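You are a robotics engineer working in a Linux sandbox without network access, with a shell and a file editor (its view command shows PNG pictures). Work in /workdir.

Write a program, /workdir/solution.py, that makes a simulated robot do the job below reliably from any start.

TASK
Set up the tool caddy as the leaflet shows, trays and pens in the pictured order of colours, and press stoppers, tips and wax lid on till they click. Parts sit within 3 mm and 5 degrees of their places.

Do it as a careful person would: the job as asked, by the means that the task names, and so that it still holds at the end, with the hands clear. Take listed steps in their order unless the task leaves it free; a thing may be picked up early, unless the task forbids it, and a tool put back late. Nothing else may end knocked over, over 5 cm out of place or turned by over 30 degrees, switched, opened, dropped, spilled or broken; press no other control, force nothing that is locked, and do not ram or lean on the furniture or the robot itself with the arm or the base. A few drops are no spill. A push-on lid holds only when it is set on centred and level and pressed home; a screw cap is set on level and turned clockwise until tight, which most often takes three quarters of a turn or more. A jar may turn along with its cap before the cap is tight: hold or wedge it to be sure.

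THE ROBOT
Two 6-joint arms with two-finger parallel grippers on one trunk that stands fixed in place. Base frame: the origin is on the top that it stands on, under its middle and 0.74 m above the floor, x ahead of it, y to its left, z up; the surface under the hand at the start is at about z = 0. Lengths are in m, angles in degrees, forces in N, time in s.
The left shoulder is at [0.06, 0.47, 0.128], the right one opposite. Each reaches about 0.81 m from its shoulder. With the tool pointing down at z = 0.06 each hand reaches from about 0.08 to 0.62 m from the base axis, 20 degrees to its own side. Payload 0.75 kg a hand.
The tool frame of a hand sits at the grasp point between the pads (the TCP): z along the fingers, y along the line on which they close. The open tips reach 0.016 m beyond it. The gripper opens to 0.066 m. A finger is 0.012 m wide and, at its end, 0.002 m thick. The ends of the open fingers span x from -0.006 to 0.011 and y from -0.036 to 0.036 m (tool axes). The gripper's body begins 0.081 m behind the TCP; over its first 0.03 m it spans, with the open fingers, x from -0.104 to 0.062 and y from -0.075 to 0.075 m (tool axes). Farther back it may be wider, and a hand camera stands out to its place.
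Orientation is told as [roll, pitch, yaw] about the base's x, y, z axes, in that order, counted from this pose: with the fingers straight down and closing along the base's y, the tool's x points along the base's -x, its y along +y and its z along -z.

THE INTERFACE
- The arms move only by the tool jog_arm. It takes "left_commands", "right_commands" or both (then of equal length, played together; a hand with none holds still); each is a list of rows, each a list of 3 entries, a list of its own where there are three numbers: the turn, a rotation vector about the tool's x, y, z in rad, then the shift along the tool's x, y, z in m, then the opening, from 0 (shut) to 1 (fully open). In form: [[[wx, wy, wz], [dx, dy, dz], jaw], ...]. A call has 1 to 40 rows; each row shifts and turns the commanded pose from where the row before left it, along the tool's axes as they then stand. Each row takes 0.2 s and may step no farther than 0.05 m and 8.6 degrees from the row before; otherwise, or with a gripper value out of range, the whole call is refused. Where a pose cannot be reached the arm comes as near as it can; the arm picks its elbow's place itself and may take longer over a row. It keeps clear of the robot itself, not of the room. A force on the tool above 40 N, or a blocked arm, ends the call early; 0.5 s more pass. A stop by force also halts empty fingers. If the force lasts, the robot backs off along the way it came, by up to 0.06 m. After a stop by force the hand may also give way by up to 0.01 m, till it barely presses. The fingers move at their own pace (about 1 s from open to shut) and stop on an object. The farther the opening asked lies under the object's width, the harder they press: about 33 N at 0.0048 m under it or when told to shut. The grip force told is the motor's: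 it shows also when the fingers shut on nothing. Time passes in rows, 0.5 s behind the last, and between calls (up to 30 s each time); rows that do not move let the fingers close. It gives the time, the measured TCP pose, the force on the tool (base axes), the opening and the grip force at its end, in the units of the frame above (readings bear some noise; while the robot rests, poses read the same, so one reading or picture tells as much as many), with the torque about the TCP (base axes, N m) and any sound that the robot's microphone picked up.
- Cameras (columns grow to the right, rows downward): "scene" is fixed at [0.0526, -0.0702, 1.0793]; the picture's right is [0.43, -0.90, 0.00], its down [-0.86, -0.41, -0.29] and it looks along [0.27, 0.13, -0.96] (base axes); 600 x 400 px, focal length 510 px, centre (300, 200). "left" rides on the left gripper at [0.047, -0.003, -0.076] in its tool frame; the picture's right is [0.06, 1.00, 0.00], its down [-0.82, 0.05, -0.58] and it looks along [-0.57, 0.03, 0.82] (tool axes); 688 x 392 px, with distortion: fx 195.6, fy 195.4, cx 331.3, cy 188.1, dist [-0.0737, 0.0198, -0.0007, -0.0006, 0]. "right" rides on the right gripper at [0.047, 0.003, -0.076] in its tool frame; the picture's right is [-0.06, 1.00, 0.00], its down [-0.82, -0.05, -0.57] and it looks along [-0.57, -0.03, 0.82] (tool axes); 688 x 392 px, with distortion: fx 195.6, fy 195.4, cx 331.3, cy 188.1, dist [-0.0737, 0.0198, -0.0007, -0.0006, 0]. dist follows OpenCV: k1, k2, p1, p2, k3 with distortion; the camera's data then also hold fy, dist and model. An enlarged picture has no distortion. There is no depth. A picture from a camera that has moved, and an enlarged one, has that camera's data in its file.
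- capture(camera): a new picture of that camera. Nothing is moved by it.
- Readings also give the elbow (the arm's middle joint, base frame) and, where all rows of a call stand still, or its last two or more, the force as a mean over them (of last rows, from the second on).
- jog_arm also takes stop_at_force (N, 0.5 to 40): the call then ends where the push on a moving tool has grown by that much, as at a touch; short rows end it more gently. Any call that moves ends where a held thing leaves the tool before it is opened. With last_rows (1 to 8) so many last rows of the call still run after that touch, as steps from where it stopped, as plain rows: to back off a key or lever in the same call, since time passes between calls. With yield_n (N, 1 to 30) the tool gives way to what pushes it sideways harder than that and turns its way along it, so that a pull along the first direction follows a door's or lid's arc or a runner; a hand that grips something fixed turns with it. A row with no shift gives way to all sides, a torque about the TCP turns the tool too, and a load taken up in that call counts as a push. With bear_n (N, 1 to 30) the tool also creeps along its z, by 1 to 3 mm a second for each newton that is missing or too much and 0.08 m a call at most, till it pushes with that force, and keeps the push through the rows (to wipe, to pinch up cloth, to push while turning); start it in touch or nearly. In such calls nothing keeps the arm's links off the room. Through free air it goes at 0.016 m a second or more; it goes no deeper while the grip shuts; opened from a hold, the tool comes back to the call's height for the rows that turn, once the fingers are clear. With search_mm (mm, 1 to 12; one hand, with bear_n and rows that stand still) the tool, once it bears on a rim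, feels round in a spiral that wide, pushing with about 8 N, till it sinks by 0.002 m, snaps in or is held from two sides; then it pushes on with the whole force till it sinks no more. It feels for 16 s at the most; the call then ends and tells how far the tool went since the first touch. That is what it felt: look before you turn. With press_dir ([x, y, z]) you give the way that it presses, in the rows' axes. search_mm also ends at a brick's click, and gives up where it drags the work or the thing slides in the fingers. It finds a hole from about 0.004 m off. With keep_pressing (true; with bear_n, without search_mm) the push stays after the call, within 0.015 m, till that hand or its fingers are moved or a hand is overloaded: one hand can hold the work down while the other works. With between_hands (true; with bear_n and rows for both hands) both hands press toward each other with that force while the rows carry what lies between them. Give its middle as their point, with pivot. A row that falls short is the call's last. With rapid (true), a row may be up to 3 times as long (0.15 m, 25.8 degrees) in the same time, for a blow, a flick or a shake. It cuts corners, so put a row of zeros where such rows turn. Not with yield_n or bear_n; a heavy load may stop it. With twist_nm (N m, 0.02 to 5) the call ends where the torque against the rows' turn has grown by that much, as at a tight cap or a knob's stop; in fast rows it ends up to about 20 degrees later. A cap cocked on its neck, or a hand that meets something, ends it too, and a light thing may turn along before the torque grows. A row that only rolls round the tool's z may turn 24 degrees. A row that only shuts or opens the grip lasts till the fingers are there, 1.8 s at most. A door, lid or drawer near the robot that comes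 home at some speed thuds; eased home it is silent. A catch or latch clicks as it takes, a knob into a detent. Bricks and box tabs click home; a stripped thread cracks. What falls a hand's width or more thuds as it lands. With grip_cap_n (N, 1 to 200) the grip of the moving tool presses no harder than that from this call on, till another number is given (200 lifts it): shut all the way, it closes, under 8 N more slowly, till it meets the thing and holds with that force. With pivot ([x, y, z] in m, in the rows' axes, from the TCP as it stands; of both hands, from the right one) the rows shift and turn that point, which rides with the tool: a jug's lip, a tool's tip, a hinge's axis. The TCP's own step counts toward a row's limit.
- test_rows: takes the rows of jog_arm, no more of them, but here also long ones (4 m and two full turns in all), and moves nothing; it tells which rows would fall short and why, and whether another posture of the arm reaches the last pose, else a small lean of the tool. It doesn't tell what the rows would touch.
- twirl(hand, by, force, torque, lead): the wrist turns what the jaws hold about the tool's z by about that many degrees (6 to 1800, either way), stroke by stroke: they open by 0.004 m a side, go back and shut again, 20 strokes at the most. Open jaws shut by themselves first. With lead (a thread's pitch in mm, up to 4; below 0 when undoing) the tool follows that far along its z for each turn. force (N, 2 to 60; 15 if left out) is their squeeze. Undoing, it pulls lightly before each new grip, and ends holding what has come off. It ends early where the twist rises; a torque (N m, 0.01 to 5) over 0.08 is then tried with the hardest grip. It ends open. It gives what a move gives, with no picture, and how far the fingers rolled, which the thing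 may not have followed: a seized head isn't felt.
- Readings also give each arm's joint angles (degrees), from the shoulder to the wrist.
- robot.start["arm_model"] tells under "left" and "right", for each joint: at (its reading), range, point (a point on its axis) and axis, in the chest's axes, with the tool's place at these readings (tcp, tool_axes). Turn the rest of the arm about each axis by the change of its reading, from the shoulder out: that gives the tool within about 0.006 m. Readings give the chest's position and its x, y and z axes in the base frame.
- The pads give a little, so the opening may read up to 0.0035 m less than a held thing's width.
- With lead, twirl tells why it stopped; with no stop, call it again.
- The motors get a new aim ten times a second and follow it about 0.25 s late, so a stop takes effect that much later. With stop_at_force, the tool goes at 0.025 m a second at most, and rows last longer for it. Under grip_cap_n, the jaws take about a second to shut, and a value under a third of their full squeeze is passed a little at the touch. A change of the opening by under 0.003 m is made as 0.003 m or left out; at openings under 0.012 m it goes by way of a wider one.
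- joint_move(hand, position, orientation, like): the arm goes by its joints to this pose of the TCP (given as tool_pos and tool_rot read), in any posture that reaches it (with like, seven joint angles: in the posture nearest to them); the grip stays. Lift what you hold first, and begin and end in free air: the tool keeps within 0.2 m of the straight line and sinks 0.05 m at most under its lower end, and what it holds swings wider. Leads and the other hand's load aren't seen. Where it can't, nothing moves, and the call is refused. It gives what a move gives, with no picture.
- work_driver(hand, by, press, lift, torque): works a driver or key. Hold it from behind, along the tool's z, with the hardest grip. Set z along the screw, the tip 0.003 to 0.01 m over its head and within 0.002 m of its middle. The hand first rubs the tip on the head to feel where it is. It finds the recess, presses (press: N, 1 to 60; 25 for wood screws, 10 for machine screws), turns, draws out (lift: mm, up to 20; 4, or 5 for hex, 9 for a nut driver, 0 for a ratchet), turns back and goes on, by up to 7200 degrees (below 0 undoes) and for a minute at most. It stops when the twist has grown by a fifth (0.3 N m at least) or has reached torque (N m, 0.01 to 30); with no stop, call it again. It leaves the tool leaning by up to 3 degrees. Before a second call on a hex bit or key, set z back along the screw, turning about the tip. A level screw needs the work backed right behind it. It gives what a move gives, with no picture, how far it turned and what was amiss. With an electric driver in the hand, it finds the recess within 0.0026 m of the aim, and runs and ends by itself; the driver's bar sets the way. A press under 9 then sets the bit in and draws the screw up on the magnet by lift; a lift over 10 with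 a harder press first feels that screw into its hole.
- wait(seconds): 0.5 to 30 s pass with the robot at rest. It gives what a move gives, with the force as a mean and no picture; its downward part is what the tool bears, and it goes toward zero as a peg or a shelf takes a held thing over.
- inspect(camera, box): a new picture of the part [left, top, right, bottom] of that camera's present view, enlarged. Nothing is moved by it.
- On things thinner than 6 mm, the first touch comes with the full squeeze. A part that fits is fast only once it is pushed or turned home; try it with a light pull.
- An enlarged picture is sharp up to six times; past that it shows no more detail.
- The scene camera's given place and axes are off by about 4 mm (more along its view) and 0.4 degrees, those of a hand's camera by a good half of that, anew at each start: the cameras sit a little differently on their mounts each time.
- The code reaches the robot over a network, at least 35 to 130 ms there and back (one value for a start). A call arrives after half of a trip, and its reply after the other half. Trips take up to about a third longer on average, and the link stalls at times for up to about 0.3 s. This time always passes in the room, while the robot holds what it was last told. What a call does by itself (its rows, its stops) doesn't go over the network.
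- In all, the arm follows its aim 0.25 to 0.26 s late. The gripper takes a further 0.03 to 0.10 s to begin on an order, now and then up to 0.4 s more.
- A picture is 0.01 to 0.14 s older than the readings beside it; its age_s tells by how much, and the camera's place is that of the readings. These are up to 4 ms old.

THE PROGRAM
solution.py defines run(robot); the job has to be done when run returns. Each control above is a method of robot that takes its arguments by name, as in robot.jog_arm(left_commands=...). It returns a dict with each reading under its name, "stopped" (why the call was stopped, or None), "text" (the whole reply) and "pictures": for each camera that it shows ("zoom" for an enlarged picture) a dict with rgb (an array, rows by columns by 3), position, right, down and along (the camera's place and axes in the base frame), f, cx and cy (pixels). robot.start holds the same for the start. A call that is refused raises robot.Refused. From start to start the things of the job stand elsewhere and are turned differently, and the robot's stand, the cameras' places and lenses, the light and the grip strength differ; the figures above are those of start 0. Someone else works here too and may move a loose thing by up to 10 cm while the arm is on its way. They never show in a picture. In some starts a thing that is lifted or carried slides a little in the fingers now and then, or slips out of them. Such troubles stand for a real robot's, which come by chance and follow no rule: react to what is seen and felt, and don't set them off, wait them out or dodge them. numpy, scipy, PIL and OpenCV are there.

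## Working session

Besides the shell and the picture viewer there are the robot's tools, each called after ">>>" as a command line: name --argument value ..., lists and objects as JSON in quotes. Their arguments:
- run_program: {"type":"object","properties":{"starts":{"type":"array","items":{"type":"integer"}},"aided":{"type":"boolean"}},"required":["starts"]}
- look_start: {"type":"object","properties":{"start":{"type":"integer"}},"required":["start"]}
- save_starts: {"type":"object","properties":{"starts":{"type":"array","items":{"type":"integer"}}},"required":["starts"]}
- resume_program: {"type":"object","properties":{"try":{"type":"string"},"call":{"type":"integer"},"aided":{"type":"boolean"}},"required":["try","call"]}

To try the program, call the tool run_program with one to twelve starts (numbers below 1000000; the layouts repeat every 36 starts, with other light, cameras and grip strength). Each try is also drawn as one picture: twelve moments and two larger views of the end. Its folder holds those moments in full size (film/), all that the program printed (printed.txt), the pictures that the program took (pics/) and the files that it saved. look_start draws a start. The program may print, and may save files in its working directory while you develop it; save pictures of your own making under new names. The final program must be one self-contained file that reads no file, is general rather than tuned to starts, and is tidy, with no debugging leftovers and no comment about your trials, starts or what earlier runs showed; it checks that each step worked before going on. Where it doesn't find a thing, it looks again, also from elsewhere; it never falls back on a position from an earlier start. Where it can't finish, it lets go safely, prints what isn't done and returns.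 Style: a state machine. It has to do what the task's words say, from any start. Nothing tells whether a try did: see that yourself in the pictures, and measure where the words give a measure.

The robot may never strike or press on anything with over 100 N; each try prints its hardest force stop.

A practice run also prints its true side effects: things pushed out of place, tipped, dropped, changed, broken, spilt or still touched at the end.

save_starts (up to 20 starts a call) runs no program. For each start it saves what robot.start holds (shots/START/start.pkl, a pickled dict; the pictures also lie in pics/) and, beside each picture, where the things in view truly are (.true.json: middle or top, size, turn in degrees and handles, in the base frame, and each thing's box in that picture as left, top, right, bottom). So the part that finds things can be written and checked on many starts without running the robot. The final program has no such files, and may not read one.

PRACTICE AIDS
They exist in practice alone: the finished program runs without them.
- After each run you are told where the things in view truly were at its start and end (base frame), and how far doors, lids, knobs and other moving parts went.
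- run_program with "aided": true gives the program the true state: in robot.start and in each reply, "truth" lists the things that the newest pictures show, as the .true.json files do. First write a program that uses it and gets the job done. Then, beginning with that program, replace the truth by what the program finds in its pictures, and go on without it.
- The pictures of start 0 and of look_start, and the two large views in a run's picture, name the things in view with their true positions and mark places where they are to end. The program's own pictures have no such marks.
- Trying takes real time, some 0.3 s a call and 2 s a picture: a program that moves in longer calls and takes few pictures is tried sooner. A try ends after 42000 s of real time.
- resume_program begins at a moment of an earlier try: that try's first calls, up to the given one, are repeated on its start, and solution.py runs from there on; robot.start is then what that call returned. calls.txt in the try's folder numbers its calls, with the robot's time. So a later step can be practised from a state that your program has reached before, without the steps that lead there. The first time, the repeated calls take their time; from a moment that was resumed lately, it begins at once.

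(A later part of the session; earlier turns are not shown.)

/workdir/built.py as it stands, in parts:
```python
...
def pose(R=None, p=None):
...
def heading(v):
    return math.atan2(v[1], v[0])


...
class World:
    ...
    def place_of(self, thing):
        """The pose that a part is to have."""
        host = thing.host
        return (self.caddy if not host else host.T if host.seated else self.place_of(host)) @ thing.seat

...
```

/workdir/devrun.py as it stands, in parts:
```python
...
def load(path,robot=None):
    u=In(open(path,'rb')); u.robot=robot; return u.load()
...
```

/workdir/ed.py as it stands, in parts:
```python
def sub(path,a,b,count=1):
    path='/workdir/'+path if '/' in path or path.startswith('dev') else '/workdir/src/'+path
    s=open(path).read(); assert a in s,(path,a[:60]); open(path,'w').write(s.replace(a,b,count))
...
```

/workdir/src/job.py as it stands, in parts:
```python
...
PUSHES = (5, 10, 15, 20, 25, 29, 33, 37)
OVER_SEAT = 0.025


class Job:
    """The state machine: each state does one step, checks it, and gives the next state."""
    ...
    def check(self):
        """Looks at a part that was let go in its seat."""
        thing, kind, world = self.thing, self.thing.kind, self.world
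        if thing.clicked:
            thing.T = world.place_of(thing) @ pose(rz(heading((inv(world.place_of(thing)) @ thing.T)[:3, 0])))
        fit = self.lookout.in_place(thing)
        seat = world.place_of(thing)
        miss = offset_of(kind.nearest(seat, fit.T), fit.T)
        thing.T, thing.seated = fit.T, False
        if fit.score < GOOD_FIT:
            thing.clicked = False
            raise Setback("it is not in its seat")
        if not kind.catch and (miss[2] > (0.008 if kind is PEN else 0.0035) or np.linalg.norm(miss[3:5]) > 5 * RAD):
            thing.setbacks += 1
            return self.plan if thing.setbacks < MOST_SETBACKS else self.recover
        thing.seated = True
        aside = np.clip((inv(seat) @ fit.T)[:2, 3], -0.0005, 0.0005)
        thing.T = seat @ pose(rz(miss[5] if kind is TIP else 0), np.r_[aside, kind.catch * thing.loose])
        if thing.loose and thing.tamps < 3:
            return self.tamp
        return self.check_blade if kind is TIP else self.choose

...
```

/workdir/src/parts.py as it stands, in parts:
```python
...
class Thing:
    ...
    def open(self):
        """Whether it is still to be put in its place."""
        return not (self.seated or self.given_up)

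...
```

```bash
cd /workdir && cat src/plan.py && cat devrun.py rs.py dg.py tr.sh stub.py
```

```text
from world import *

# -------------------------------------------------------- choosing a grasp

HOVER = 0.035
SPARES = (0.016, 0.009)
LET_GO = 0.007
MEASURED_GAIN = 0.0017
LEAST_DOWN = -0.45


class Grasp:
    """An arm's hold on a part: the tool's pose in the part's frame, and how the open hand comes to it."""

    def __init__(self, arm, G, width, cost=0.0, measured=False):
        self.arm, self.G, self.width, self.cost, self.measured = arm, G, width, cost, measured
        self.spare = self.way = None


def grasps(kind, T, arms, grips=()):
    """The ways to take hold of a part that rests at T, closing on a level line."""
    R, foot = T[:3, :3], apply(T, kind.hull)[:, 2].min()
    upright = abs(R[2, 2]) > 0.7
    for axis, point, width, cost in grips or kind.grips:
        if axis is not None:
            lines = [R @ axis, -R @ axis]
        elif upright:
            lines = [R @ rz(a * RAD) @ X for a in range(0, 360, 20)]
        else:
            lines = [unit(np.cross(R[:, 2], Z)), unit(np.cross(Z, R[:, 2]))]
        for y in (y for y in lines if abs(y[2]) < 0.4):
            for tilt in np.arange(-45, 46, 15) if len(lines) > 2 else np.arange(-60, 61, 7.5):
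                z = rot(y * tilt * RAD) @ unit(y * y[2] - Z)
                x = np.cross(y, z)
                end = apply(T, point) + 0.0015 * z
                end += Z * max(0, foot + kind.lowest - end[2] + 0.005 * abs(x[2]))
                G = inv(T) @ pose(np.c_[x, y, z], end) @ pose(None, -FINGER_END)
                yield from (Grasp(arm, G, width, cost) for arm in arms)


def entry(kind, seat, G):
    """The poses by which a part that is held at G goes into its seat.

    What has no chamfer dips in with one edge first, slides up to the pocket's wall and is then levelled.
    """
    if kind not in (TRAY, POT):
        return [shifted(seat, h * seat[:3, 2]) for h in (kind.sink + 0.002, kind.sink - 0.002, 0.003)]
    ahead = Y if kind is TRAY else unit(np.cross(G[:3, 1], Z))
    ahead = -ahead if kind is POT and ahead @ G[:3, 2] < 0 else ahead
    edge, axis = ahead * kind.half[1], np.cross(Z, ahead)
    steps = ([(8, -4, 8.5), (8, -4, 2.5), (7, 0, 1.5), (3.5, 0.6, 0.5), (0, 0.3, 0)] if kind is TRAY else
             [(15, -4, 8.5), (15, -4, 3.5), (13, -0.3, 2.5), (0, 0, 0.5)])
    return [seat @ pose(rot(axis * tilt * RAD), edge + (on * ahead + up * Z) * MM) @ pose(None, -edge)
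            for tilt, on, up in steps]


def strain(arm, tool):
    """The cost of working at a tool pose; infinite out of reach."""
    q = arm.solve(tool) if tool[2, 2] < LEAST_DOWN else None
    if q is None:
        return math.inf
    near_limit = np.array([55 * RAD - q[2], 30 * RAD - q[4], 15 * RAD - arm.chain.margin(q), abs(q[3]) - 100 * RAD])
    return math.acos(min(1, -tool[2, 2])) ** 2 + 5 * (np.maximum(near_limit, 0) ** 2).sum()


def cheapest(options, count=None):
    """The options (cost first) that are possible at all, cheapest first."""
    return sorted((o for o in options if o[0] < math.inf), key=lambda o: o[0])[:count]


class Planner:
    """Picks the arm, the grasp and where the part goes next: its seat, or a better spot on the table."""

    NOTHING = (math.inf, None, None)

    def __init__(self, world, thing):
        self.world, self.thing, self.kind = world, thing, thing.kind
        self.seat = world.place_of(thing)
        self.before = [t for t in world.things[:world.things.index(thing)] if t.open]
        self.now = {arm: world.obstacles(arm, [thing]) for arm in world.arms}
        placed = [t.block(world.place_of(t)) for t in self.before]
        self.later = {arm: world.obstacles(arm, [thing] + self.before) + placed for arm in world.arms}

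    def clear(self, grasp, poses, spare, boxes, least=0.0, care=1.0):
        """Whether the hand can go through the poses of the part with its fingers that much apart.

        A measured hold needs no allowance for how the grasp may turn out.
        """
        arm = grasp.arm
        reserve, least = (RESERVE / 4, least - MEASURED_GAIN) if grasp.measured else (RESERVE, least)
        path = [arm.solve(T @ grasp.G, reserve) for T in poses]
        return (all(q is not None for q in path) and np.abs(np.diff(path, axis=0)).max() < 0.5
                and all(self.world.room(arm, q, boxes[arm], grasp.width + spare, care=care) >= least for q in path))

    def approach(self, grasp, T, spare, boxes, care=1.0):
        """The step from the part at T to where the hand sets out for it: upward, else along the fingers."""
        for way in (HOVER * Z, -HOVER * (T @ grasp.G)[:3, 2], HOVER / 2 * Z):
            if self.clear(grasp, [shifted(T, way * s) for s in (0, 0.5, 1)], spare, boxes, care=care):
                return way
        return None

    def enters(self, grasp, T):
        """Whether the hand can take the part into its seat at T, let go and leave."""
        poses, rise = entry(self.kind, T, grasp.G), self.kind.sink + 0.03
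        return (self.clear(grasp, [shifted(T, Z * h) for h in (0, rise / 2, rise)], LET_GO, self.later)
                and self.clear(grasp, [shifted(poses[0], 0.01 * Z)] + poses, 0.0, self.later, -0.001))

    def reachable(self, grips=()):
        T = self.thing.T
        like = lambda g, arm, R: g.arm is arm and np.trace(R.T @ (T @ g.G)[:3, :3]) > 1 + 2 * math.cos(20 * RAD)
        return cheapest((g.cost + strain(g.arm, T @ g.G) + 0.6 * sum(like(g, *f) for f in self.thing.tried), g)
                        for g in grasps(self.kind, T, self.world.arms, grips))

    def walled_in(self):
        """Whether the parts that go on the caddy before this one will leave hardly any room to take it."""
        roomy = (g for _, g in self.reachable()
                 if self.approach(g, self.thing.T, SPARES[0] + 0.006, self.later, care=1.7) is not None)
        return len(list(itertools.islice(roomy, 3))) < 3

    def picks(self, grips=()):
        """The grasps that work on the part where it lies, cheapest first; tight ones only if there are no others."""
        found = []
        for care in (1.0, 0.6, 0.3):
            for cost, grasp in () if found else self.reachable(grips):
                for k, grasp.spare in enumerate(SPARES):
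                    grasp.way = self.approach(grasp, self.thing.T, grasp.spare, self.now, care)
                    if grasp.way is not None:
                        found.append((cost + 0.3 * k + 0.2 * (grasp.way[2] < HOVER), grasp))
                        break
        return cheapest(found)

    def seatings(self, grasp):
        """The part's poses in its seat that this grasp can reach, cheapest first, each with its cost."""
        if abs(grasp.G[2, 1]) > 0.5:
            return []
        return cheapest((strain(grasp.arm, T @ grasp.G) + 0.4 * max(0, -(T @ grasp.G)[2, 0]), T)
                        for T in self.kind.alike(self.seat))

    def seating(self, grasp):
        return next((o for o in self.seatings(grasp) if self.enters(grasp, o[1])), None)

    def direct(self, picks):
        """The cheapest grasp that takes the part to its seat: cost, grasp and the part's pose there."""
        best = self.NOTHING
        for cost, grasp in picks:
            if cost > best[0]:
                break
            options = self.seatings(grasp)
            found = options and cost + options[0][0] < best[0] and self.seating(grasp)
            if found and cost + found[0] < best[0]:
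                best = cost + found[0], grasp, found[1]
        return best

    def spots(self, R, count):
        """Poses on free parts of the table, turned at random about the upright."""
        world = self.world
        places = level(world.random.uniform([0.12, -0.4], [0.52, 0.45], (8 * count, 2)), 0) + world.middle * Y
        boxes = sum(self.now.values(), [])
        room = np.minimum(distances(places, boxes), sample(world.clutter, (places[:, :2] - MAP_LOW) / MAP_CELL))
        places = places[room > np.linalg.norm(self.kind.half) + 0.025][:count]
        return [self.kind.resting(rz(world.random.uniform(0, 2 * math.pi)) @ R, p) for p in places]

    def ways_up(self, picks):
        """The orientations in which the part can be put down: as it is, or tipped about a closing line."""
        found, lying = [], self.kind.levelled(self.thing.T[:3, :3])
        for (_, grasp), angle in itertools.product(picks, (0, -90, 90, -30, 30, -60, 60)):
            R = TOOL_DOWN @ grasp.G[:3, :3].T if grasp.measured else lying
            turned = R @ rot(grasp.G[:3, 1] * angle * RAD)
            if len(found) < 5 and all(turned[2] @ other[2] < 0.7 for other in found) and self.kind.stands(turned):
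                found.append(self.kind.levelled(turned))
        return sorted(found, key=lambda R: R[2] @ lying[2] < 0.7)

    def over_table(self, picks, R):
        """Those of the picks with which the hand stays over the table when the part rests in orientation R."""
        T = self.kind.resting(R, np.zeros(2))

        def room(grasp):
            P, need = hand_points(grasp.width + LET_GO)
            return (apply(T @ grasp.G, P)[:, 2] - need).min() + MEASURED_GAIN * grasp.measured

        return [(cost, g) for cost, g in picks if (T @ g.G)[2, 2] < LEAST_DOWN and room(g) >= 0]

    def by_table(self, picks, R):
        """The cheapest move to a spot where the part rests in orientation R and from which it can go to its seat."""
        picks = self.over_table(picks, R)
        finals = [(self.seating(g), g) for g in grasps(self.kind, pose(R), self.world.arms)]
        finals = cheapest(((found[0] + g.cost, g) for found, g in finals if found), 40)
        options = []
        for T in self.spots(R, 300) if picks and finals else ():
            firsts, seconds = (cheapest(((cost + strain(g.arm, T @ g.G), g) for cost, g in leg), 3)
                               for leg in (picks[:40], finals))
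            far = np.linalg.norm(T[:3, 3] - self.thing.T[:3, 3]) + np.linalg.norm(T[:3, 3] - self.seat[:3, 3])
            options += [(a + b + 0.5 * far + 0.7, first, second, T) for a, first in firsts for b, second in seconds]
        for cost, first, second, T in cheapest(options, 600):
            if (self.approach(first, T, LET_GO, self.now) is not None
                    and self.approach(second, T, SPARES[0] + 0.014, self.later) is not None):
                return cost, first, T
        return self.NOTHING

    def nearer(self, picks, ways_up):
        """A move to an easy spot before the arm that leaves the part no less upright."""
        options = []
        for R in ways_up:
            for T, (cost, grasp) in itertools.product(self.spots(R, 60), self.over_table(picks, R)[:30]):
                easy = grasp.arm.chain.shoulder * [0, 0.5, 0] + [0.27, 0, 0]
                cost += strain(grasp.arm, T @ grasp.G) + 3 * np.linalg.norm(T[:3, 3] - easy) + 3 * max(0, -R[2, 2])
                options.append((cost, grasp, T))
        return next((o for o in cheapest(options, 300) if self.approach(o[1], o[2], LET_GO, self.now) is not None),
                    self.NOTHING)

    def choose(self, picks, may_seat=True):
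        """The grasp, the part's next pose, and whether that is its seat."""
        best = direct = self.direct(picks) if may_seat and not self.before else self.NOTHING
        ways_up = self.ways_up(picks)
        for R in ways_up:
            if best[0] > (2.2 if R is ways_up[0] else 10):
                best = min(best, self.by_table(picks, R), key=lambda o: o[0])
        if best[1] is None:
            best = self.nearer(picks, ways_up)
        if best[1] is None:
            raise Setback("no grasp takes it to its place")
        return best[1], best[2], best is direct
"""dev harness: traces, checkpoints and resuming"""
import sys,os,pickle,glob,time,traceback,json
sys.path.insert(0,'/workdir/src')
import cv2; cv2.setNumThreads(1)
import tracing, job as J, parts
from job import *
np.set_printoptions(precision=2,suppress=True,linewidth=200)
class Proxy:
    def __init__(s,robot): s.r=robot; s.Refused=robot.Refused; s.start=robot.start; s.n=0; s.t=robot.start.get('t',0); s.last=robot.start
    def __getattr__(s,name):
        f=getattr(s.r,name)
        def call(**k):
            if name=='jog_arm' and DROP.get('job') is not None:
                r=inject(s,f,k)
                if r is not None: return r
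            s.n+=1; r=f(**k)
            if 't' in r and 'left_tool_pos' in r: s.t=r['t']; s.last=r; s.moved=s.n
            if r.get('truth'): tracing.ON['truth']=r['truth']
            return r
        return call
DROP={}
def inject(s,f,k):
    job=DROP['job']; arm=job.arm; rows=k.get(arm.name+'_commands')
    if not rows or not arm.thing or len(rows)<3: return None
    n=max(1,int(len(rows)*DROP['rng'].uniform(0.15,0.95))); T=arm.tool()
    at=[]
    for w,d,_ in rows: T=nudged(T,np.r_[d,w]); at.append(apply(T@arm.hold,arm.thing.kind.middle))
    over=lambda p:distances(np.array([[p[0],p[1],0.01]]),job.world.caddy_blocks())[0]<0.03+arm.thing.kind.half.max()
    if not DROP.get('anywhere'):
        while n>0 and over(at[n-1]): n-=1
    DROP['job']=None
    if n==0: return None
    key=arm.name+'_commands'; f(**{key:rows[:n]}); f(**{key:[[[0,0,0],[0,0,0],min(1,(arm.width+0.014)/0.066)]]}); r=dict(f(**{key:[[[0,0,0],[0,0,0],rows[0][2]]]})); s.n+=3; s.t=r['t']
    tracing.log('    INJECTED drop of',arm.thing.name,'at',(at[n-1]*1000).round(),'row',n,'of',len(rows)); DROP['done'].add(arm.thing.name)
    r['stopped']='injected slip'; return r
NAMED={k:v for k,v in vars(parts).items() if isinstance(v,Kind)}
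class Out(pickle.Pickler):
    def persistent_id(s,o):
        if isinstance(o,Proxy): return 'robot'
        if isinstance(o,Kind): return [k for k,v in NAMED.items() if v is o][0]
class In(pickle.Unpickler):
    robot=None
    def persistent_load(s,i): return s.robot if i=='robot' else NAMED[i]
def save(job,state,p):
    os.makedirs('states',exist_ok=True)
    for v in job.views or []: v.cache={}
    job.world.hands={}
    for a in job.arms: a.reply={k:v for k,v in a.reply.items() if k!='pictures'}
    Out(open(f'states/{p.n:04d}_{state.__name__}.pkl','wb')).dump((job,state.__name__,p.n,tracing.ON['n']))
def load(path,robot=None):
    u=In(open(path,'rb')); u.robot=robot; return u.load()
def run(robot):
    tracing.ON['print']=True; p=Proxy(robot); t0=time.time(); conf=json.load(open('/workdir/conf.json'))
    if conf.get('resume') and robot.start.get('t',1)>0:
        job,name,p.n,tracing.ON['n']=load(conf['resume'],p); state=getattr(job,conf.get('state') or name)
        if conf.get("exec"): exec(conf["exec"],dict(globals(),job=job,p=p))
    else: job=Job(p); state=job.start
    while state:
        save(job,state,p)
        tracing.log(f'[{p.n} t={p.t:.0f} cpu={time.process_time():.0f}] {state.__name__} {job.thing.name if job.thing and state.__name__ in ("locate","insert","check") else ""}')
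        if conf.get('stop') and eval(conf['stop']): break
        if conf.get('drop'):
            DROP.setdefault('rng',np.random.default_rng(int(abs(robot.start['left_wrist_force'][1]*1000+robot.start['pictures']['scene']['position'][0]*1e5)))); DROP.setdefault('done',set()); DROP['anywhere']=conf.get('anywhere')
            DROP['job']=job if state.__name__=='carry' and job.thing.name not in DROP['done'] and DROP['rng'].random()<conf['drop'] else None
        try: state=state()
        except Exception as why:
            tracing.log('    SETBACK',job.thing and job.thing.name,why,'at',' < '.join(f'{f.name}:{f.lineno}' for f in traceback.extract_tb(why.__traceback__)[:0:-1]),f'call {p.n}')
            Out(open(f'states/{p.n:04d}_setback.pk','wb')).dump((job,'setback',p.n,tracing.ON['n']))
            if not isinstance(why,(Setback,robot.Refused)): tracing.log(traceback.format_exc()); break
            state=job.setback(why)
            if conf.get('halt') and eval(conf['halt']): break
    job.report()
# rs.py RUN CALL [stop expression] [exec]: sets up a resume
import sys,glob,json
run=sorted(glob.glob(f'/workdir/runs/{int(sys.argv[1].split(":")[0]):03d}_start{sys.argv[1].split(":")[1] if ":" in sys.argv[1] else "*"}'))[0]
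c=sys.argv[2]; name=None
if ':' in c: c,name=c.split(':')
f=sorted(glob.glob(f'{run}/states/{int(c):04d}_{name or "*"}.pk*'))
print(f)
json.dump(dict(resume=f[0],stop=sys.argv[3] if len(sys.argv)>3 else '',exec=sys.argv[4] if len(sys.argv)>4 else '',state=sys.argv[5] if len(sys.argv)>5 else ''),open('/workdir/conf.json','w'))
# dg.py RUN[:start]: digest of the notable lines of the traces
import sys,glob,re
a=sys.argv[1].split(':'); low=float(sys.argv[2]) if len(sys.argv)>2 else 0.66
for run in sorted(glob.glob(f'/workdir/runs/{int(a[0]):03d}_start{a[1] if len(a)>1 else "*"}')):
    print('==',run.split('/')[-1]); head=''; shown=None; last=''; who=''
    for l in open(run+'/trace.txt'):
        l=l.rstrip().replace('-of-the-','-').replace(' of the ',' ').replace('    . ',' ')
        if l.startswith('['):
            p=l.split(); st=p[3]; head=f'{p[0][1:]} {st}'
            if st=='locate': who=' '.join(p[4:])
            if st in('turn','search','replan','release','abandon') or (st,last) in(('align','press'),('plan','check')): print(head,'|',who)
            last=st; continue
        m=re.match(r' fit (\S+) (\S+)',l)
        if 'SETBACK' in l or 'Error' in l or 'no way' in l or (l.startswith(' >>') and 'snap' not in l and 'click' not in l) or (m and (float(m[2])<low or 'slid' in m[1] and max(map(abs,map(float,re.findall(r'-?\d+\.\d',l.split('[',1)[1]))))>3)):
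            print(head,l.strip()[:150])
#!/bin/bash
# tr.sh RUN[:start] [grep -v pattern]
r=${1%%:*}; s=${1#*:}; [ "$s" = "$1" ] && s='*'
cat /workdir/runs/$(printf %03d $r)_start$s/trace.txt | sed 's/-of-the-/-/; s/ of the / /; s/^    \. / /' | uniq | grep -vE "${2:-^\$}" | cut -c1-${3:-140}
import sys; sys.path.insert(0,'/workdir')
from devrun import run
```

```bash
cd /workdir && cat src/look.py; diff src_bak2/job.py src/job.py
```

```text
from plan import *

# ------------------------------------------------------------ looking about

SWEEP = [(0.2, 0.06), (0.27, 0.25), (0.38, 0.43), (0.45, 0.61)]
LANES = [(0.33, -0.25), (0.52, -0.42), (0.17, -0.12), (0.42, -0.33)]
FAIR_FIT, GOOD_FIT = 0.52, 0.62
GOOD_MERIT, SURE_MERIT = 1.55, 1.87


class Lookout:
    """Takes the hand cameras where they can see, and keeps the world up to date."""

    def __init__(self, world):
        self.world, self.arms = world, world.arms
        self.calibration = Calibration(self.arms)
        self.sweeps, self.refuted = 0, []

    def sweep(self):
        """Pictures of the whole table from high above; each sweep stands a little elsewhere."""
        views, lanes = [], LANES[self.sweeps % len(LANES)]
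        self.sweeps += 1
        for arm, y in zip(self.arms, np.add(lanes, self.world.middle)):
            for eye, target in SWEEP:
                q = arm.solve(arm.aimed([eye, y, 0.39], [target, y, 0], X))
                if self.world.reach(arm, q, None if arm.thing else FULL_OPENING):
                    views += [arm.zoom([left, 0, left + 260, 148]) for left in (20, 214, 408)]
            if arm.grey is None:
                arm.grey = table_grey([v for v in views if v.arm is arm])
        return views

    def watch(self, target, distance, tilts, skip=(), facing=None, used=None, arms=None):
        """Takes a camera to where it sees the target, and gives that arm.

        It prefers a short way, a view against facing, and one unlike those in used, to which it is added.
        """
        options = []
        for arm in arms or [a for a in self.arms if a.thing] or self.arms:
            found, roomy = self.world.vantages(arm, target, distance, tilts, skip, 0.07)
            for q, way in found:
                cost = np.abs(q - arm.q) @ [0.4, 0.3, 0.3, 0.1, 0.1, 0.06] + 0.3 * strain(arm, arm.tool(q))
                cost += sum(max(0, way @ other - 0.9) * 20 for other in used or ())
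                options.append((cost if facing is None else cost - 4 * way @ facing, arm, q, way, roomy))
        for _, arm, q, way, roomy in sorted(options, key=lambda o: o[0]):
            if roomy(q) and self.world.reach(arm, q):
                if used is not None:
                    used.append(way)
                return arm
        raise Setback("no camera can get a view there")

    # The caddy

    def rough_caddies(self, views):
        """Where each arm's views of a sweep show the caddy, the surest first."""
        found = [caddy_guess([v for v in views if v.arm is arm], (0.05, -0.5), (0.65, 0.6)) for arm in self.arms]
        found = [T for score, T in sorted(found, key=lambda f: -f[0]) if score > 0.45]
        if not found:
            raise Setback("the caddy is not in sight")
        return found

    def calibrate(self, arm, distances, lowest, count):
        """Looks at the caddy from postures that differ as much as they can, and learns the arm's errors."""
        world, calibration = self.world, self.calibration
        options = []
        for distance in distances:
            found, roomy = world.vantages(arm, apply(world.caddy, [0, 0, 0.04]), distance, (0, 15, 30, 45), (), lowest)
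            options += [q for q, _ in found]
        known = [q for a, q, *_ in calibration.sightings if a is arm]
        chosen = []
        while options and len(chosen) < count:
            apart = (np.array(options)[:, None] - (known + chosen or [arm.q])) * [2, 2, 1, 1, 1, 0.5]
            q = options.pop(int(np.argmax(np.linalg.norm(apart, axis=2).min(1))))
            if roomy(q):
                chosen.append(q)
        for q in sorted(chosen, key=lambda q: q[5] * (1 if arm.q[5] < 0 else -1)):
            if not world.reach(arm, q):
                continue
            view = arm.look(apply(world.caddy, CADDY.corners * [1.25, 1.35, 1]))
            mask = cover(view, [block_corners(b) for b in world.fixtures()[-1:]]) | finger_mask(view)
            fit = fit_caddy(view, CADDY.group, world.caddy, 0.02, mask) if calibration.places else Fit(world.caddy)
            if fit.score < 0.8:
                fit = best_fit([fit, seek_caddy(view, CADDY.group, world.caddy, mask)])
            trace_fit("calibrate", view, fit, world.caddy)
            if fit.score > 0.75:
                if not calibration.places or calibration.moved(view, fit):
                    calibration.begin(fit.T)
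                calibration.add(view, fit)
                world.caddy = calibration.caddy

    def calibrated(self, least):
        return all(sum(s[0] is arm for s in self.calibration.sightings) >= least for arm in self.arms)

    def caddy_in(self, view, doubt, others=()):
        """Takes the caddy's pose from a close view, as the arm's present posture has it; tells whether it is there."""
        world = self.world
        guess, blockers = Calibration.standing(world.caddy), view.held + list(others)
        prior = spread([doubt, doubt, 0.0008], [0.25, 0.25, doubt * 500])
        fit = fit_pose([view], world.assembly(), guess, prior, doubt + 0.002, blockers, [finger_mask(view)])
        trace_fit("caddy", view, fit, world.caddy)
        if fit.score > GOOD_FIT:
            world.put_caddy(fit.T)
        return fit.score > GOOD_FIT

    def find_caddy(self):
        """Looks for the caddy round where it last stood."""
        world, used = self.world, []
        for distance in (0.34, 0.4, 0.28):
            arm = self.watch(apply(world.caddy, [0, 0, 0.04]), distance, (0, 15, 30), world.things, used=used)
            view = arm.look(world.caddy[:3, 3] + level(circle(0.24, count=8), 0))
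            mask = finger_mask(view) | cover(view, [apply(T, shape.vertices) for shape, T in view.held], 4)
            fit = fit_caddy(view, world.assembly(), world.caddy, 0.012, mask)
            if fit.score < 0.8:
                fit = best_fit([fit, seek_caddy(view, world.assembly(), world.caddy, mask)])
            trace_fit("find caddy", view, fit, world.caddy)
            if fit.score > GOOD_FIT:
                world.put_caddy(Calibration.standing(fit.T))
                return
        raise Setback("the caddy is not in sight")

    # The leaflet

    def find_leaflet(self, views):
        """Finds the leaflet, and the wall behind it, in the views of a sweep."""
        world = self.world
        for view in views:
            view.pose = view.arm.camera(view.q)
        T, score = find_leaflet([v for v in views if v.pose[0, 3] > 0.3])
        trace("leaflet", score, T[:3, 3] * 1000)
        if score < 0.4:
            raise Setback("the leaflet is not in sight")
        world.leaflet = T
        behind = apply(T, SHEET[1] * Y)[0]
        world.wall = find_wall(views, [world.screen(v) for v in views], behind, world.middle) or behind + 0.03

    def read_orders(self):
        """The colours of the trays and of the pens as the leaflet shows them, from left to right."""
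        leaflet, used = self.world.leaflet, []
        row = apply(leaflet, on_sheet([(40, 200), (385, 200), (385, 297), (40, 297)]))
        best = {TRAY: (None, 0.0), PEN: (None, 0.0)}
        for _ in range(5):
            arm = self.watch(row.mean(0), 0.3, (15, 30, 45, 60), facing=leaflet[:3, 2], used=used)
            view = arm.look(row)
            for kind, drawn in ((TRAY, TRAYS_DRAWN), (PEN, PENS_DRAWN)):
                best[kind] = max(best[kind], read_order(view, leaflet, kind, drawn), key=lambda o: o[1])
            trace("orders", view.number, *best.values())
            if all(sure > 0.8 for _, sure in best.values()):
                break
        if any(sure < 0.2 for _, sure in best.values()):
            raise Setback("the leaflet's colours can't be read")
        return best[TRAY][0], best[PEN][0]

    # The parts

    def find_parts(self, views, least=GOOD_MERIT):
        """Notes where the views of a sweep show the parts whose places aren't known."""
        world = self.world
        missing = [t for t in world.things if t.T is None]
        for kind, colour in sorted(dict.fromkeys((t.kind, t.colour) for t in missing), key=lambda k: k[1] == "white"):
            masks = [world.screen(v) for v in views]
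            for rests in (kind.rests[:1], kind.rests):
                things = [t for t in missing if (t.kind, t.colour) == (kind, colour) and t.T is None]
                fits = [f for v, mask in zip(views, masks) if things for f in sightings(v, kind, colour, mask, rests)]
                for fit in fits:
                    fit.middle = apply(fit.T, kind.middle)
                    fit.merit -= 0.2 * sum(k is kind and np.linalg.norm(fit.middle - m) < 0.02 for k, m in self.refuted)
                for fit in sorted(fits, key=lambda f: -f.merit):
                    taken = any(t.kind is kind and t.T is not None and np.linalg.norm(fit.middle - t.middle) < 0.02
                                for t in world.things)
                    if things and fit.merit > least and world.in_area(fit.middle) and not taken:
                        trace("found", kind.name, colour, fit.merit, fit.middle * 1000)
                        world.put(things.pop(0), fit.T)

    def examine(self, thing):
        """Takes close looks at a loose part till its pose is plain; if it has gone, wider ones round its place."""
        world, kind = self.world, thing.kind
        size, misses, used = np.linalg.norm(kind.half), 0, []
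        for _ in range(6):
            distance, within = (0.3, 0.16) if misses else (0.15 + size, 0.02)
            middle = thing.middle
            arm = self.watch(middle + 0.012 * Z, distance, (0, 15, 30), [thing], used=used)
            view = arm.look(middle + level(circle(size + within, count=8), 0))
            mask = world.screen(view, [thing])
            fits = sightings(view, kind, thing.colour, mask, kind.rests, middle, within)
            stayed = judged(view, kind, fit_resting(view, kind, thing.T, 0.003, mask), 0.7, mask)
            fit = max(fits + [stayed] * (stayed.score > 0.75), key=lambda f: f.merit, default=None)
            trace("examine", thing.name, view.number, *[f"{f.merit:.2f}/{f.lead:.2f}" for f in fits + [stayed]])
            if fit and fit.merit > GOOD_MERIT:
                trace_fit("examine " + thing.name, view, fit, thing.T)
                same_way_up = abs(fit.T[2, 2] - thing.T[2, 2]) < 0.5
                world.put(thing, fit.T)
                if not misses and same_way_up and fit.lead > 0.04 and fit.score > (0.8, 0.72)[len(used) > 2]:
                    return True
                misses = 0
            else:
                misses += 1
                if misses > 2:
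                    break
        self.refuted.append((kind, thing.middle))
        thing.T = None
        return False

    def lying(self, arm, thing):
        """Fits a part that lies under the open hand."""
        view = arm.look(thing.corners(0.008))
        fit = fit_resting(view, thing.kind, thing.T, 0.003, finger_mask(view), self.world.bodies([thing]), 0.0008)
        trace_fit("lying " + thing.name, view, fit, thing.T)
        return fit

    def held(self, arm, doubt=0.0003):
        """Measures the hold on a part, which is known to within doubt unless it has slid; tells whether it was seen."""
        kind = arm.thing.kind
        view = arm.look(apply(arm.tool() @ arm.hold, kind.corners + 0.004 * np.sign(kind.corners - kind.middle)))
        tool, pads = arm.tool(view.q), inv(arm.hold) @ pose(None, FINGER_END)
        fingers = [(finger_shapes(view.opening + 0.003), tool)]

        def fit_from(turned, shift, turn, slide=0.0, twin=np.eye(4)):
            guess = tool @ arm.hold @ pads @ pose(ry(turned * RAD)) @ inv(pads) @ twin
            prior = spread([shift, min(shift, 0.001), shift], [min(turn, 2), turn, min(turn, 2)], inv(twin) @ pads)
            return fit_pose([view], kind.group, guess, freed(prior, 4 * turn * (kind is TIP)),
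                            min(0.003, 0.001 + shift), fingers, slide=slide)

        fit = fit_from(0, doubt, 1500 * doubt)
        trace_fit("held " + arm.thing.name, view, fit, tool @ arm.hold)
        for enough, turns, slides in ((0.85, (0, -12, 12, -25, 25), (0, 0.008)),
                                      (GOOD_FIT, range(-70, 71, 10), (0.006, 0.016))):
            if fit.score < enough:
                tries = [fit_from(turned, 0.004, 6, slide) for turned in turns for slide in slides]
                best = best_fit(tries + [fit_from(0, 0.004, 6, 0.006, twin) for twin in kind.twins if kind is PEN])
                if best.score > fit.score + 0.12:
                    fit = best
                    trace_fit("slid " + arm.thing.name, view, best, tool @ arm.hold)
        if fit.score > FAIR_FIT:
            arm.hold = inv(tool) @ fit.T
        return fit.score > FAIR_FIT

    def host_in(self, view, host):
        """The pose of the part that a held part goes on; as it was last seen, where the held one hides it."""
        prior = spread([0.0006, 0.0006, 0.00002], [1.5, 1.5, 0.1] if host.kind is PEN else 0.6)
        blockers = self.world.bodies([host]) + view.held
        fit = fit_pose([view], host.kind.group, host.T, prior, 0.003, blockers, [finger_mask(view)])
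        trace_fit("host " + host.name, view, fit, host.T)
        if sum(map(len, fit.traces)) < 30:
            return host.T
        if fit.score < FAIR_FIT:
            raise Setback(f"the {host.name} isn't as it should be")
        return fit.T

    def seated_in(self, view, thing):
        """Fits a part at its place on the caddy."""
        aside = 0.002 if thing.kind is TIP else 0.001
        prior = freed(spread([aside, aside, 0.002], 2.5), 10 * (thing.kind is TIP))
        guesses = [thing.T @ pose(rz(turn * RAD)) for turn in ((0, -15, 15) if thing.kind is TIP else (0,))]
        blockers, masks = self.world.bodies([thing]), [finger_mask(view)]
        fit = best_fit(fit_pose([view], thing.kind.group, T, prior, 0.003, blockers, masks) for T in guesses)
        trace_fit("seated " + thing.name, view, fit, thing.kind.nearest(self.world.place_of(thing), fit.T))
        return fit

    def in_place(self, thing):
        """The best fit of a part at its place, from up to three sides."""
        best, used, tilts = Fit(thing.T), [], (30, 45) if thing.kind is TIP else (45, 60)
        while len(used) < 3 and best.score < 0.8:
            arm = self.watch(thing.middle + 0.02 * Z, 0.16, tilts, [thing], used=used)
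            view = arm.look(thing.corners(0.025))
            before = self.world.caddy
            self.caddy_in(view, 0.002, [] if thing.seated else [(thing.kind.shape, thing.T)])
            change = self.world.caddy @ inv(before)
            best.T, thing.T = change @ best.T, thing.T if thing.seated else change @ thing.T
            best = best_fit([best, self.seated_in(view, thing)])
        return best

    def blade(self, tip):
        """How far a seated tip's blade is turned from where it was thought to be, as seen from straight above."""
        arm = self.watch(tip.middle + 0.012 * Z, 0.125, (0, 10, 20, 30), [tip], facing=10 * Z)
        view = arm.look(tip.corners(0.002))
        fit = self.seated_in(view, tip)
        if fit.score < FAIR_FIT:
            raise Setback("its blade can't be made out")
        return blade_turn(view, shifted(tip.T, (apply(fit.T, tip.kind.middle) - tip.middle) * [1, 1, 0]))

    def doubtful(self):
        """The seated parts that two views of the whole caddy don't bear out."""
        world, used = self.world, []
        left = [t for t in world.things if t.seated]
        for _ in range(2):
            middle, front = apply(world.caddy, [0, 0, 0.06]), -world.caddy[:3, 1]
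            arm = self.watch(middle, 0.28, (30, 45), world.things, facing=front, used=used)
            view = arm.look(np.vstack([apply(world.caddy, CADDY.corners)] + [t.corners() for t in left]))
            if not self.caddy_in(view, 0.003):
                self.find_caddy()
                continue
            fits = [(t, self.seated_in(view, t)) for t in left]
            left = [t for t, fit in fits if fit.score < 0.8 or gap(fit.T, t.T)[0] > 0.003]
            if not left:
                break
        return left
220c220
<     def press(self):
---
>     def drive_home(self):
222c222
<         arm, thing, kind = self.arm, self.thing, self.thing.kind
---
>         arm, kind = self.arm, self.thing.kind
224c224
<         for force in PUSHES if kind.clicks else (4,):
---
>         for force in PUSHES if kind.catch else (4,):
228,229c228
<             on_rim = left > kind.sink - 0.001 and force >= (20 if kind is TIP else 10)
<             if on_rim or left < -0.0025 and force >= 10:
---
>             if force >= 15 and left > kind.sink - LODGED or force >= 10 and left < kind.catch - 0.0032:
232,237c231,249
<         thing.clicked = arm.clicks > self.clicks
<         if thing.clicked if kind.clicks else left < (0.006 if kind is PEN else 0.003):
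<             self.let_go((kind.sink + 0.03) * Z)
<             return self.check
<         self.tries += 2 if left < kind.sink / 3 else 1
<         return self.withdraw
---
>         self.thing.clicked = arm.clicks > self.clicks
>         return left
> 
>     def lodged(self):
>         """Whether a part that hasn't clicked is so far in its seat that it stays there by itself."""
>         seen, miss = self.lookout.held(self.arm), self.miss()
>         return (seen and -0.004 < miss[2] < self.thing.kind.sink - LODGED
>                 and np.linalg.norm(miss[:2]) < 0.006 and np.linalg.norm(miss[3:5]) < 20 * RAD)
> 
>     def press(self):
>         kind, left = self.thing.kind, self.drive_home()
>         if kind.catch:
>             stays = self.thing.clicked or left < kind.sink - LODGED and self.lodged()
>         else:
>             stays = left < (0.006 if kind is PEN else 0.003)
>         if not stays:
>             return self.withdraw
>         self.let_go((kind.sink + 0.03) * Z)
>         return self.check
245c257,261
<         arm.move(*(shifted(self.target, height * Z) @ inv(arm.hold) for height in heights))
---
>         if np.linalg.norm(self.miss()[3:5]) < 20 * RAD:
>             arm.move(*(shifted(self.target, height * Z) @ inv(arm.hold) for height in heights))
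>         else:
>             arm.move(shifted(arm.tool(), (kind.sink + OVER_SEAT - left) * Z))
>         self.tries += 1
249a266,283
>     def tamp(self):
>         """Presses a part that is lodged in its seat home with the fingers' ends, which can't slide on it."""
>         thing = self.thing
>         thing.tamps += 1
>         self.take_again(g for _, g in Planner(self.world, thing).picks(thing.kind.tamps) if g.G[2, 2] < -0.96)
>         self.arm.hold = shifted(self.arm.hold, -TAMP_GAP * Z)
>         self.target = thing.kind.nearest(self.world.place_of(thing), thing.T)
>         self.drive_home()
>         self.let_go(HOVER * Z)
>         return self.check
> 
>     def take_again(self, options):
>         """Closes the hand on a part in its seat with the first of these grasps."""
>         self.grasp = next(options, None)
>         if self.grasp is None:
>             raise Setback("no hand can get at it in its seat")
>         self.take()
> 
262c296
<         if not thing.clicked and (miss[2] > (0.008 if kind is PEN else 0.0035) or np.linalg.norm(miss[3:5]) > 5 * RAD):
---
>         if not kind.catch and (miss[2] > (0.008 if kind is PEN else 0.0035) or np.linalg.norm(miss[3:5]) > 5 * RAD):
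267c301,303
<         thing.T = seat @ pose(rz(miss[5] if kind is TIP else 0), np.r_[aside, 0])
---
>         thing.T = seat @ pose(rz(miss[5] if kind is TIP else 0), np.r_[aside, kind.catch * thing.loose])
>         if thing.loose and thing.tamps < 3:
>             return self.tamp
281,285c317
<         picks = [g for _, g in Planner(self.world, thing).picks() if abs(g.G[2, 1]) < 0.5]
<         if not picks:
<             raise Setback("no grasp turns it")
<         self.grasp = picks[0]
<         self.take()
---
>         self.take_again(g for _, g in Planner(self.world, thing).picks() if abs(g.G[2, 1]) < 0.5)
314c346
<             if arm.thing and (thing.seated or thing.kind.clicks and arm.clicks > self.clicks):
---
>             if arm.thing and (thing.seated or thing.kind.catch and arm.clicks > self.clicks):
336c368
<         """Lets go of a part that has clicked home, though the move was cut short."""
---
>         """Lets go of a part that is in its seat, though the move was cut short."""
341c373
<         self.thing.clicked = True
---
>         self.thing.clicked |= arm.clicks > self.clicks
384c416
<         left = [t.name for t in self.world.things if not t.seated or abs(t.askew) > 5 * RAD]
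---
>         left = [t.name for t in self.world.things if not t.seated or t.loose or abs(t.askew) > 5 * RAD]
```

```bash
cd /workdir && cat ed.py && cat > e1.py <<'EOF'
from ed import *
sub('src/job.py','OVER_SEAT = 0.025\n','OVER_SEAT, LODGED = 0.025, 0.0018\n')
sub('src/job.py','''            if force >= 15 and left > kind.sink - LODGED or force >= 10 and left < kind.catch - 0.0032:
''','''            on_rim = force >= 15 and left > kind.sink - LODGED and not self.thing.seated
            if on_rim or force >= 10 and left < kind.catch - 0.0032:
''')
sub('src/job.py','''        if thing.clicked:
            thing.T = world.place_of(thing) @ pose(rz(heading((inv(world.place_of(thing)) @ thing.T)[:3, 0])))
''','''        proud, seat = kind.catch * thing.loose, world.place_of(thing)
        if kind.catch:
            thing.T = seat @ pose(rz(heading((inv(seat) @ thing.T)[:3, 0])), proud * Z)
''')
sub('src/job.py','np.r_[aside, kind.catch * thing.loose]','np.r_[aside, proud]')
EOF
python e1.py && python - <<'EOF'
import json
c=json.load(open('/workdir/conf.json'))
c['exec']="""
import os
os.makedirs('states',exist_ok=True)
for t in job.world.things: t.tamps=0
job.drive_home=lambda: (job.__dict__.pop('drive_home'),-0.0027)[1]
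import devrun
devrun.save=lambda *a:None"""
json.dump(c,open('/workdir/conf.json','w'))
EOF
cat solution.py
```

```text
def sub(path,a,b,count=1):
    path='/workdir/'+path if '/' in path or path.startswith('dev') else '/workdir/src/'+path
    s=open(path).read(); assert a in s,(path,a[:60]); open(path,'w').write(s.replace(a,b,count))
def between(path,a,b,new):
    """replace from the start of a up to (not including) b"""
    path='/workdir/src/'+path; s=open(path).read(); i=s.index(a); j=s.index(b,i) if b else len(s); open(path,'w').write(s[:i]+new+s[j:])
import sys; sys.path.insert(0,'/workdir')
from devrun import run
```

>>> resume_program --try "052_start2546" --call 618

```text
start 2546: the program ran to its end; ended at 1072 s after 20 calls; force stops 0; side effects: none; picture: runs/054_start2546/film.png
truly, at the start (base frame, m): tool caddy middle [0.33, -0.02, 0.017], turned -90.0 degrees; spouted tray middle [0.242, 0.435, 0.009], turned -62.0 degrees; spouted tray middle [0.371, 0.165, 0.009], turned -88.0 degrees; spouted tray middle [0.182, 0.284, 0.009], turned 60.0 degrees; spouted tray middle [0.37, 0.297, 0.009], turned 92.0 degrees; resin pen middle [0.306, -0.329, 0.019], turned -109.0 degrees; resin pen middle [0.339, -0.237, 0.019], turned -109.0 degrees; resin pen middle [0.322, -0.284, 0.019], turned -109.0 degrees; wax pot middle [0.179, -0.113, 0.011], turned -179.0 degrees; spout stopper middle [0.499, 0.272, 0.005], turned -128.0 degrees; spout stopper middle [0.617, 0.297, 0.005], turned -105.0 degrees; spout stopper middle [0.212, 0.175, 0.005], turned 101.0 degrees; spout stopper middle [0.448, 0.375, 0.005], turned 74.0 degrees; placer tip middle [0.446, -0.043, 0.007], turned 177.0 degrees; placer tip middle [0.228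, -0.434, 0.007], turned -164.0 degrees; placer tip middle [0.49, -0.245, 0.007], turned 79.0 degrees
truly, at the end (base frame, m): tool caddy middle [0.33, -0.02, 0.017], turned -90.0 degrees; spouted tray middle [0.304, 0.076, 0.021], turned -90.0 degrees; spouted tray middle [0.304, 0.012, 0.021], turned -90.0 degrees; spouted tray middle [0.304, -0.051, 0.021], turned -90.0 degrees; spouted tray middle [0.304, -0.116, 0.021], turned -90.0 degrees; resin pen middle [0.388, 0.076, 0.068], turned 115.0 degrees; resin pen middle [0.388, 0.016, 0.068], turned 81.0 degrees; resin pen middle [0.388, -0.044, 0.068], turned 50.0 degrees; wax pot middle [0.389, -0.116, 0.023], turned -119.0 degrees; spout stopper middle [0.341, -0.051, 0.029], turned 90.0 degrees; spout stopper middle [0.341, 0.012, 0.029], turned 90.0 degrees; spout stopper middle [0.341, 0.076, 0.029], turned 90.0 degrees; spout stopper middle [0.341, -0.116, 0.029], turned 90.0 degrees; placer tip middle [0.197, -0.318, 0.007], turned -146.0 degrees; placer tip middle [0.388, 0.016, 0.129], turned 89.0 degrees; placer tip middle [0.388, 0.076, 0.129], turned -90.0 degrees
Not done: tip of the teal pen
```

```bash
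cd /workdir && ./tr.sh 54 "move|settle" 170; ./tr.sh 52:2546 "move|settle" 170 | grep -n -A28 "^\[6[01][0-9]" | head -70
```

```text
[618 t=1043 cpu=0] press 
 fit 176_held-tip-orange-pen 0.47 [0.6 -0.0 -0.2][-0.5 0.1 0.1]
 fit 176_slid-tip-orange-pen 0.66 [-3.7 -0.2 5.8][-0.3 12.3 -0.1]
 miss [-3.0 -4.8 2.1] [-12.9 0.7 -0.0] force [-3.1 3.6 -1.5]
[621 t=1046 cpu=1] check tip orange pen
 fit 177_caddy 0.85 [0.4 0.1 -0.6][0.0 -0.2 0.0]
 fit 177_seated-tip-orange-pen 0.84 [0.1 0.9 3.6][1.9 -0.4 -0.2]
[623 t=1051 cpu=1] tamp 
 fit 178_lying-tip-orange-pen 0.83 [-0.0 0.5 -0.0][2.2 -0.2 0.5]
 width 2.00 32.60
 miss [-1.7 0.1 6.4] [0.2 2.2 0.4] force [6.4 -7.6 1.2]
 miss [-0.5 0.3 6.3] [0.1 0.1 0.3] force [7.8 -9.7 7.2]
 miss [-0.4 0.3 6.1] [-0.1 -0.1 -0.0] force [-5.1 6.5 10.2]
 >> heard: snap
 miss [-0.5 0.6 3.7] [0.2 0.1 -0.0] force [4.9 -5.5 20.2]
[634 t=1066 cpu=1] check tip orange pen
 fit 179_caddy 0.87 [-0.1 0.3 0.2][0.2 -0.2 -0.1]
 fit 179_seated-tip-orange-pen 0.85 [0.1 1.1 0.8][0.1 -0.1 -1.4]
[636 t=1067 cpu=1] check_blade 
 fit 180_seated-tip-orange-pen 0.87 [-0.2 0.7 0.2][0.5 1.0 -0.8]
 askew -1.12
[638 t=1072 cpu=1] choose 
[638 t=1072 cpu=1] locate tip teal pen
514:[603 t=1019 cpu=89] carry 
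515:[604 t=1026 cpu=89] align 
516- fit 173_held-tip-orange-pen 0.79 [0.1 0.0 0.1][0.1 -0.3 -0.3]
517- fit 174_caddy 0.86 [0.2 -0.3 0.4][-0.1 -0.2 -0.2]
518- fit 175_caddy 0.88 [-0.1 0.1 -0.1][-0.2 0.1 0.0]
519- fit 175_host-orange-pen 0.94 [0.5 0.1 -0.0][0.0 -0.0 -0.0]
520:[607 t=1026 cpu=89] insert tip orange pen
521- miss [-0.5 0.6 8.7] [0.2 -0.0 0.0] force [0.8 -1.7 3.7]
522- miss [1.4 1.9 6.2] [0.6 -0.5 -0.1] force [6.1 -9.2 14.3]
523:[611 t=1032 cpu=89] press 
524- miss [1.4 1.9 6.2] [0.6 -0.5 -0.1] force [6.1 -9.2 14.3]
525- miss [-0.4 -0.6 6.4] [-0.0 -0.2 0.1] force [-4.9 8.6 3.0]
526- miss [-0.6 0.1 6.1] [0.2 0.1 -0.2] force [-3.4 5.4 8.6]
527- miss [-0.2 0.8 5.2] [-0.0 -0.1 0.1] force [-3.1 4.1 13.1]
528- miss [-2.5 -1.1 5.0] [-0.1 0.1 0.2] force [0.4 0.2 13.5]
529- miss [-0.1 0.2 4.2] [0.2 -0.2 -0.2] force [1.1 -2.4 22.5]
530- miss [-2.1 -1.1 -2.7] [-0.4 0.7 0.1] force [2.3 -4.3 24.2]
531:[618 t=1043 cpu=89] withdraw 
532- miss [-3.2 -1.1 -3.7] [-0.7 1.0 0.2] force [-3.1 3.6 -1.5]
533- fit 176_held-tip-orange-pen 0.46 [0.2 0.2 -0.0][0.3 1.0 -0.2]
534- fit 176_slid-tip-orange-pen 0.66 [-3.7 -0.4 6.2][-1.0 12.4 -0.0]
535- miss [-2.8 -4.8 2.5] [-13.1 -0.0 0.0] force [-3.1 3.6 -1.5]
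536-[620 t=1046 cpu=90] align 
537- fit 177_held-tip-orange-pen 0.59 [0.6 0.1 -0.3][0.4 -0.2 0.5]
538- fit 177_slid-tip-orange-pen 0.75 [3.7 0.2 1.0][0.7 -11.4 -0.5]
539-[621 t=1046 cpu=90] replan 
540- fit 178_held-tip-orange-pen 0.76 [-0.0 0.0 0.2][-0.1 0.1 0.4]
541-[622 t=1046 cpu=90] carry 
542-[623 t=1049 cpu=90] align 
543- fit 179_held-tip-orange-pen 0.79 [0.0 0.0 -0.0][0.0 -0.1 0.2]
544- fit 180_caddy 0.88 [0.0 0.0 -0.2][0.2 -0.2 -0.0]
545- fit 181_caddy 0.85 [-0.1 0.1 0.3][0.0 0.1 -0.0]
546- fit 181_host-orange-pen 0.61 [0.8 0.7 -0.0][0.2 -0.3 -0.0]
547-[626 t=1049 cpu=91] insert tip orange pen
548- miss [-2.4 5.5 19.8] [1.6 -1.1 0.3] force [7.6 -7.8 18.1]
549- miss [-1.9 7.0 19.0] [1.8 -1.4 0.3] force [8.5 -7.0 19.7]
550-[641 t=1071 cpu=91] press 
551- miss [-1.9 7.0 19.0] [1.8 -1.4 0.3] force [8.5 -7.0 19.7]
552- >> heard: pop
553- miss [-1.5 -1.9 11.2] [-0.7 0.9 0.1] force [-5.7 10.8 -1.9]
554- miss [-2.8 0.7 10.0] [-0.1 0.3 -0.0] force [7.2 -10.6 10.1]
555- miss [-3.4 4.1 8.3] [0.3 0.2 0.4] force [-0.2 5.4 11.6]
556- miss [-6.1 7.6 6.3] [0.7 0.3 0.8] force [10.4 -7.1 22.0]
557- miss [-7.0 7.5 6.1] [0.6 0.5 0.9] force [2.9 6.2 18.5]
558- miss [-7.4 8.8 5.1] [0.5 0.5 1.1] force [2.3 8.1 19.4]
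559- >> heard: snap
```

```bash
cd /workdir && cat > e1.py <<'EOF'
from ed import *
sub('devrun.py','''    else: job=Job(p); state=job.start
''','''    else: job=Job(p); state=job.start
    if conf.get('weak'):
        whole=J.Job.drive_home; full=J.PUSHES
        def weak(self):
            J.PUSHES=full if self.thing.seated or self.tries>0 else tuple(f for f in full if f<=conf['weak'])
            return whole(self)
        J.Job.drive_home=weak
''')
EOF
python e1.py; echo '{"halt":"sum(t.setbacks for t in job.world.things)+job.setbacks>7","weak":5}' > conf.json
```

```text
(no output)
```

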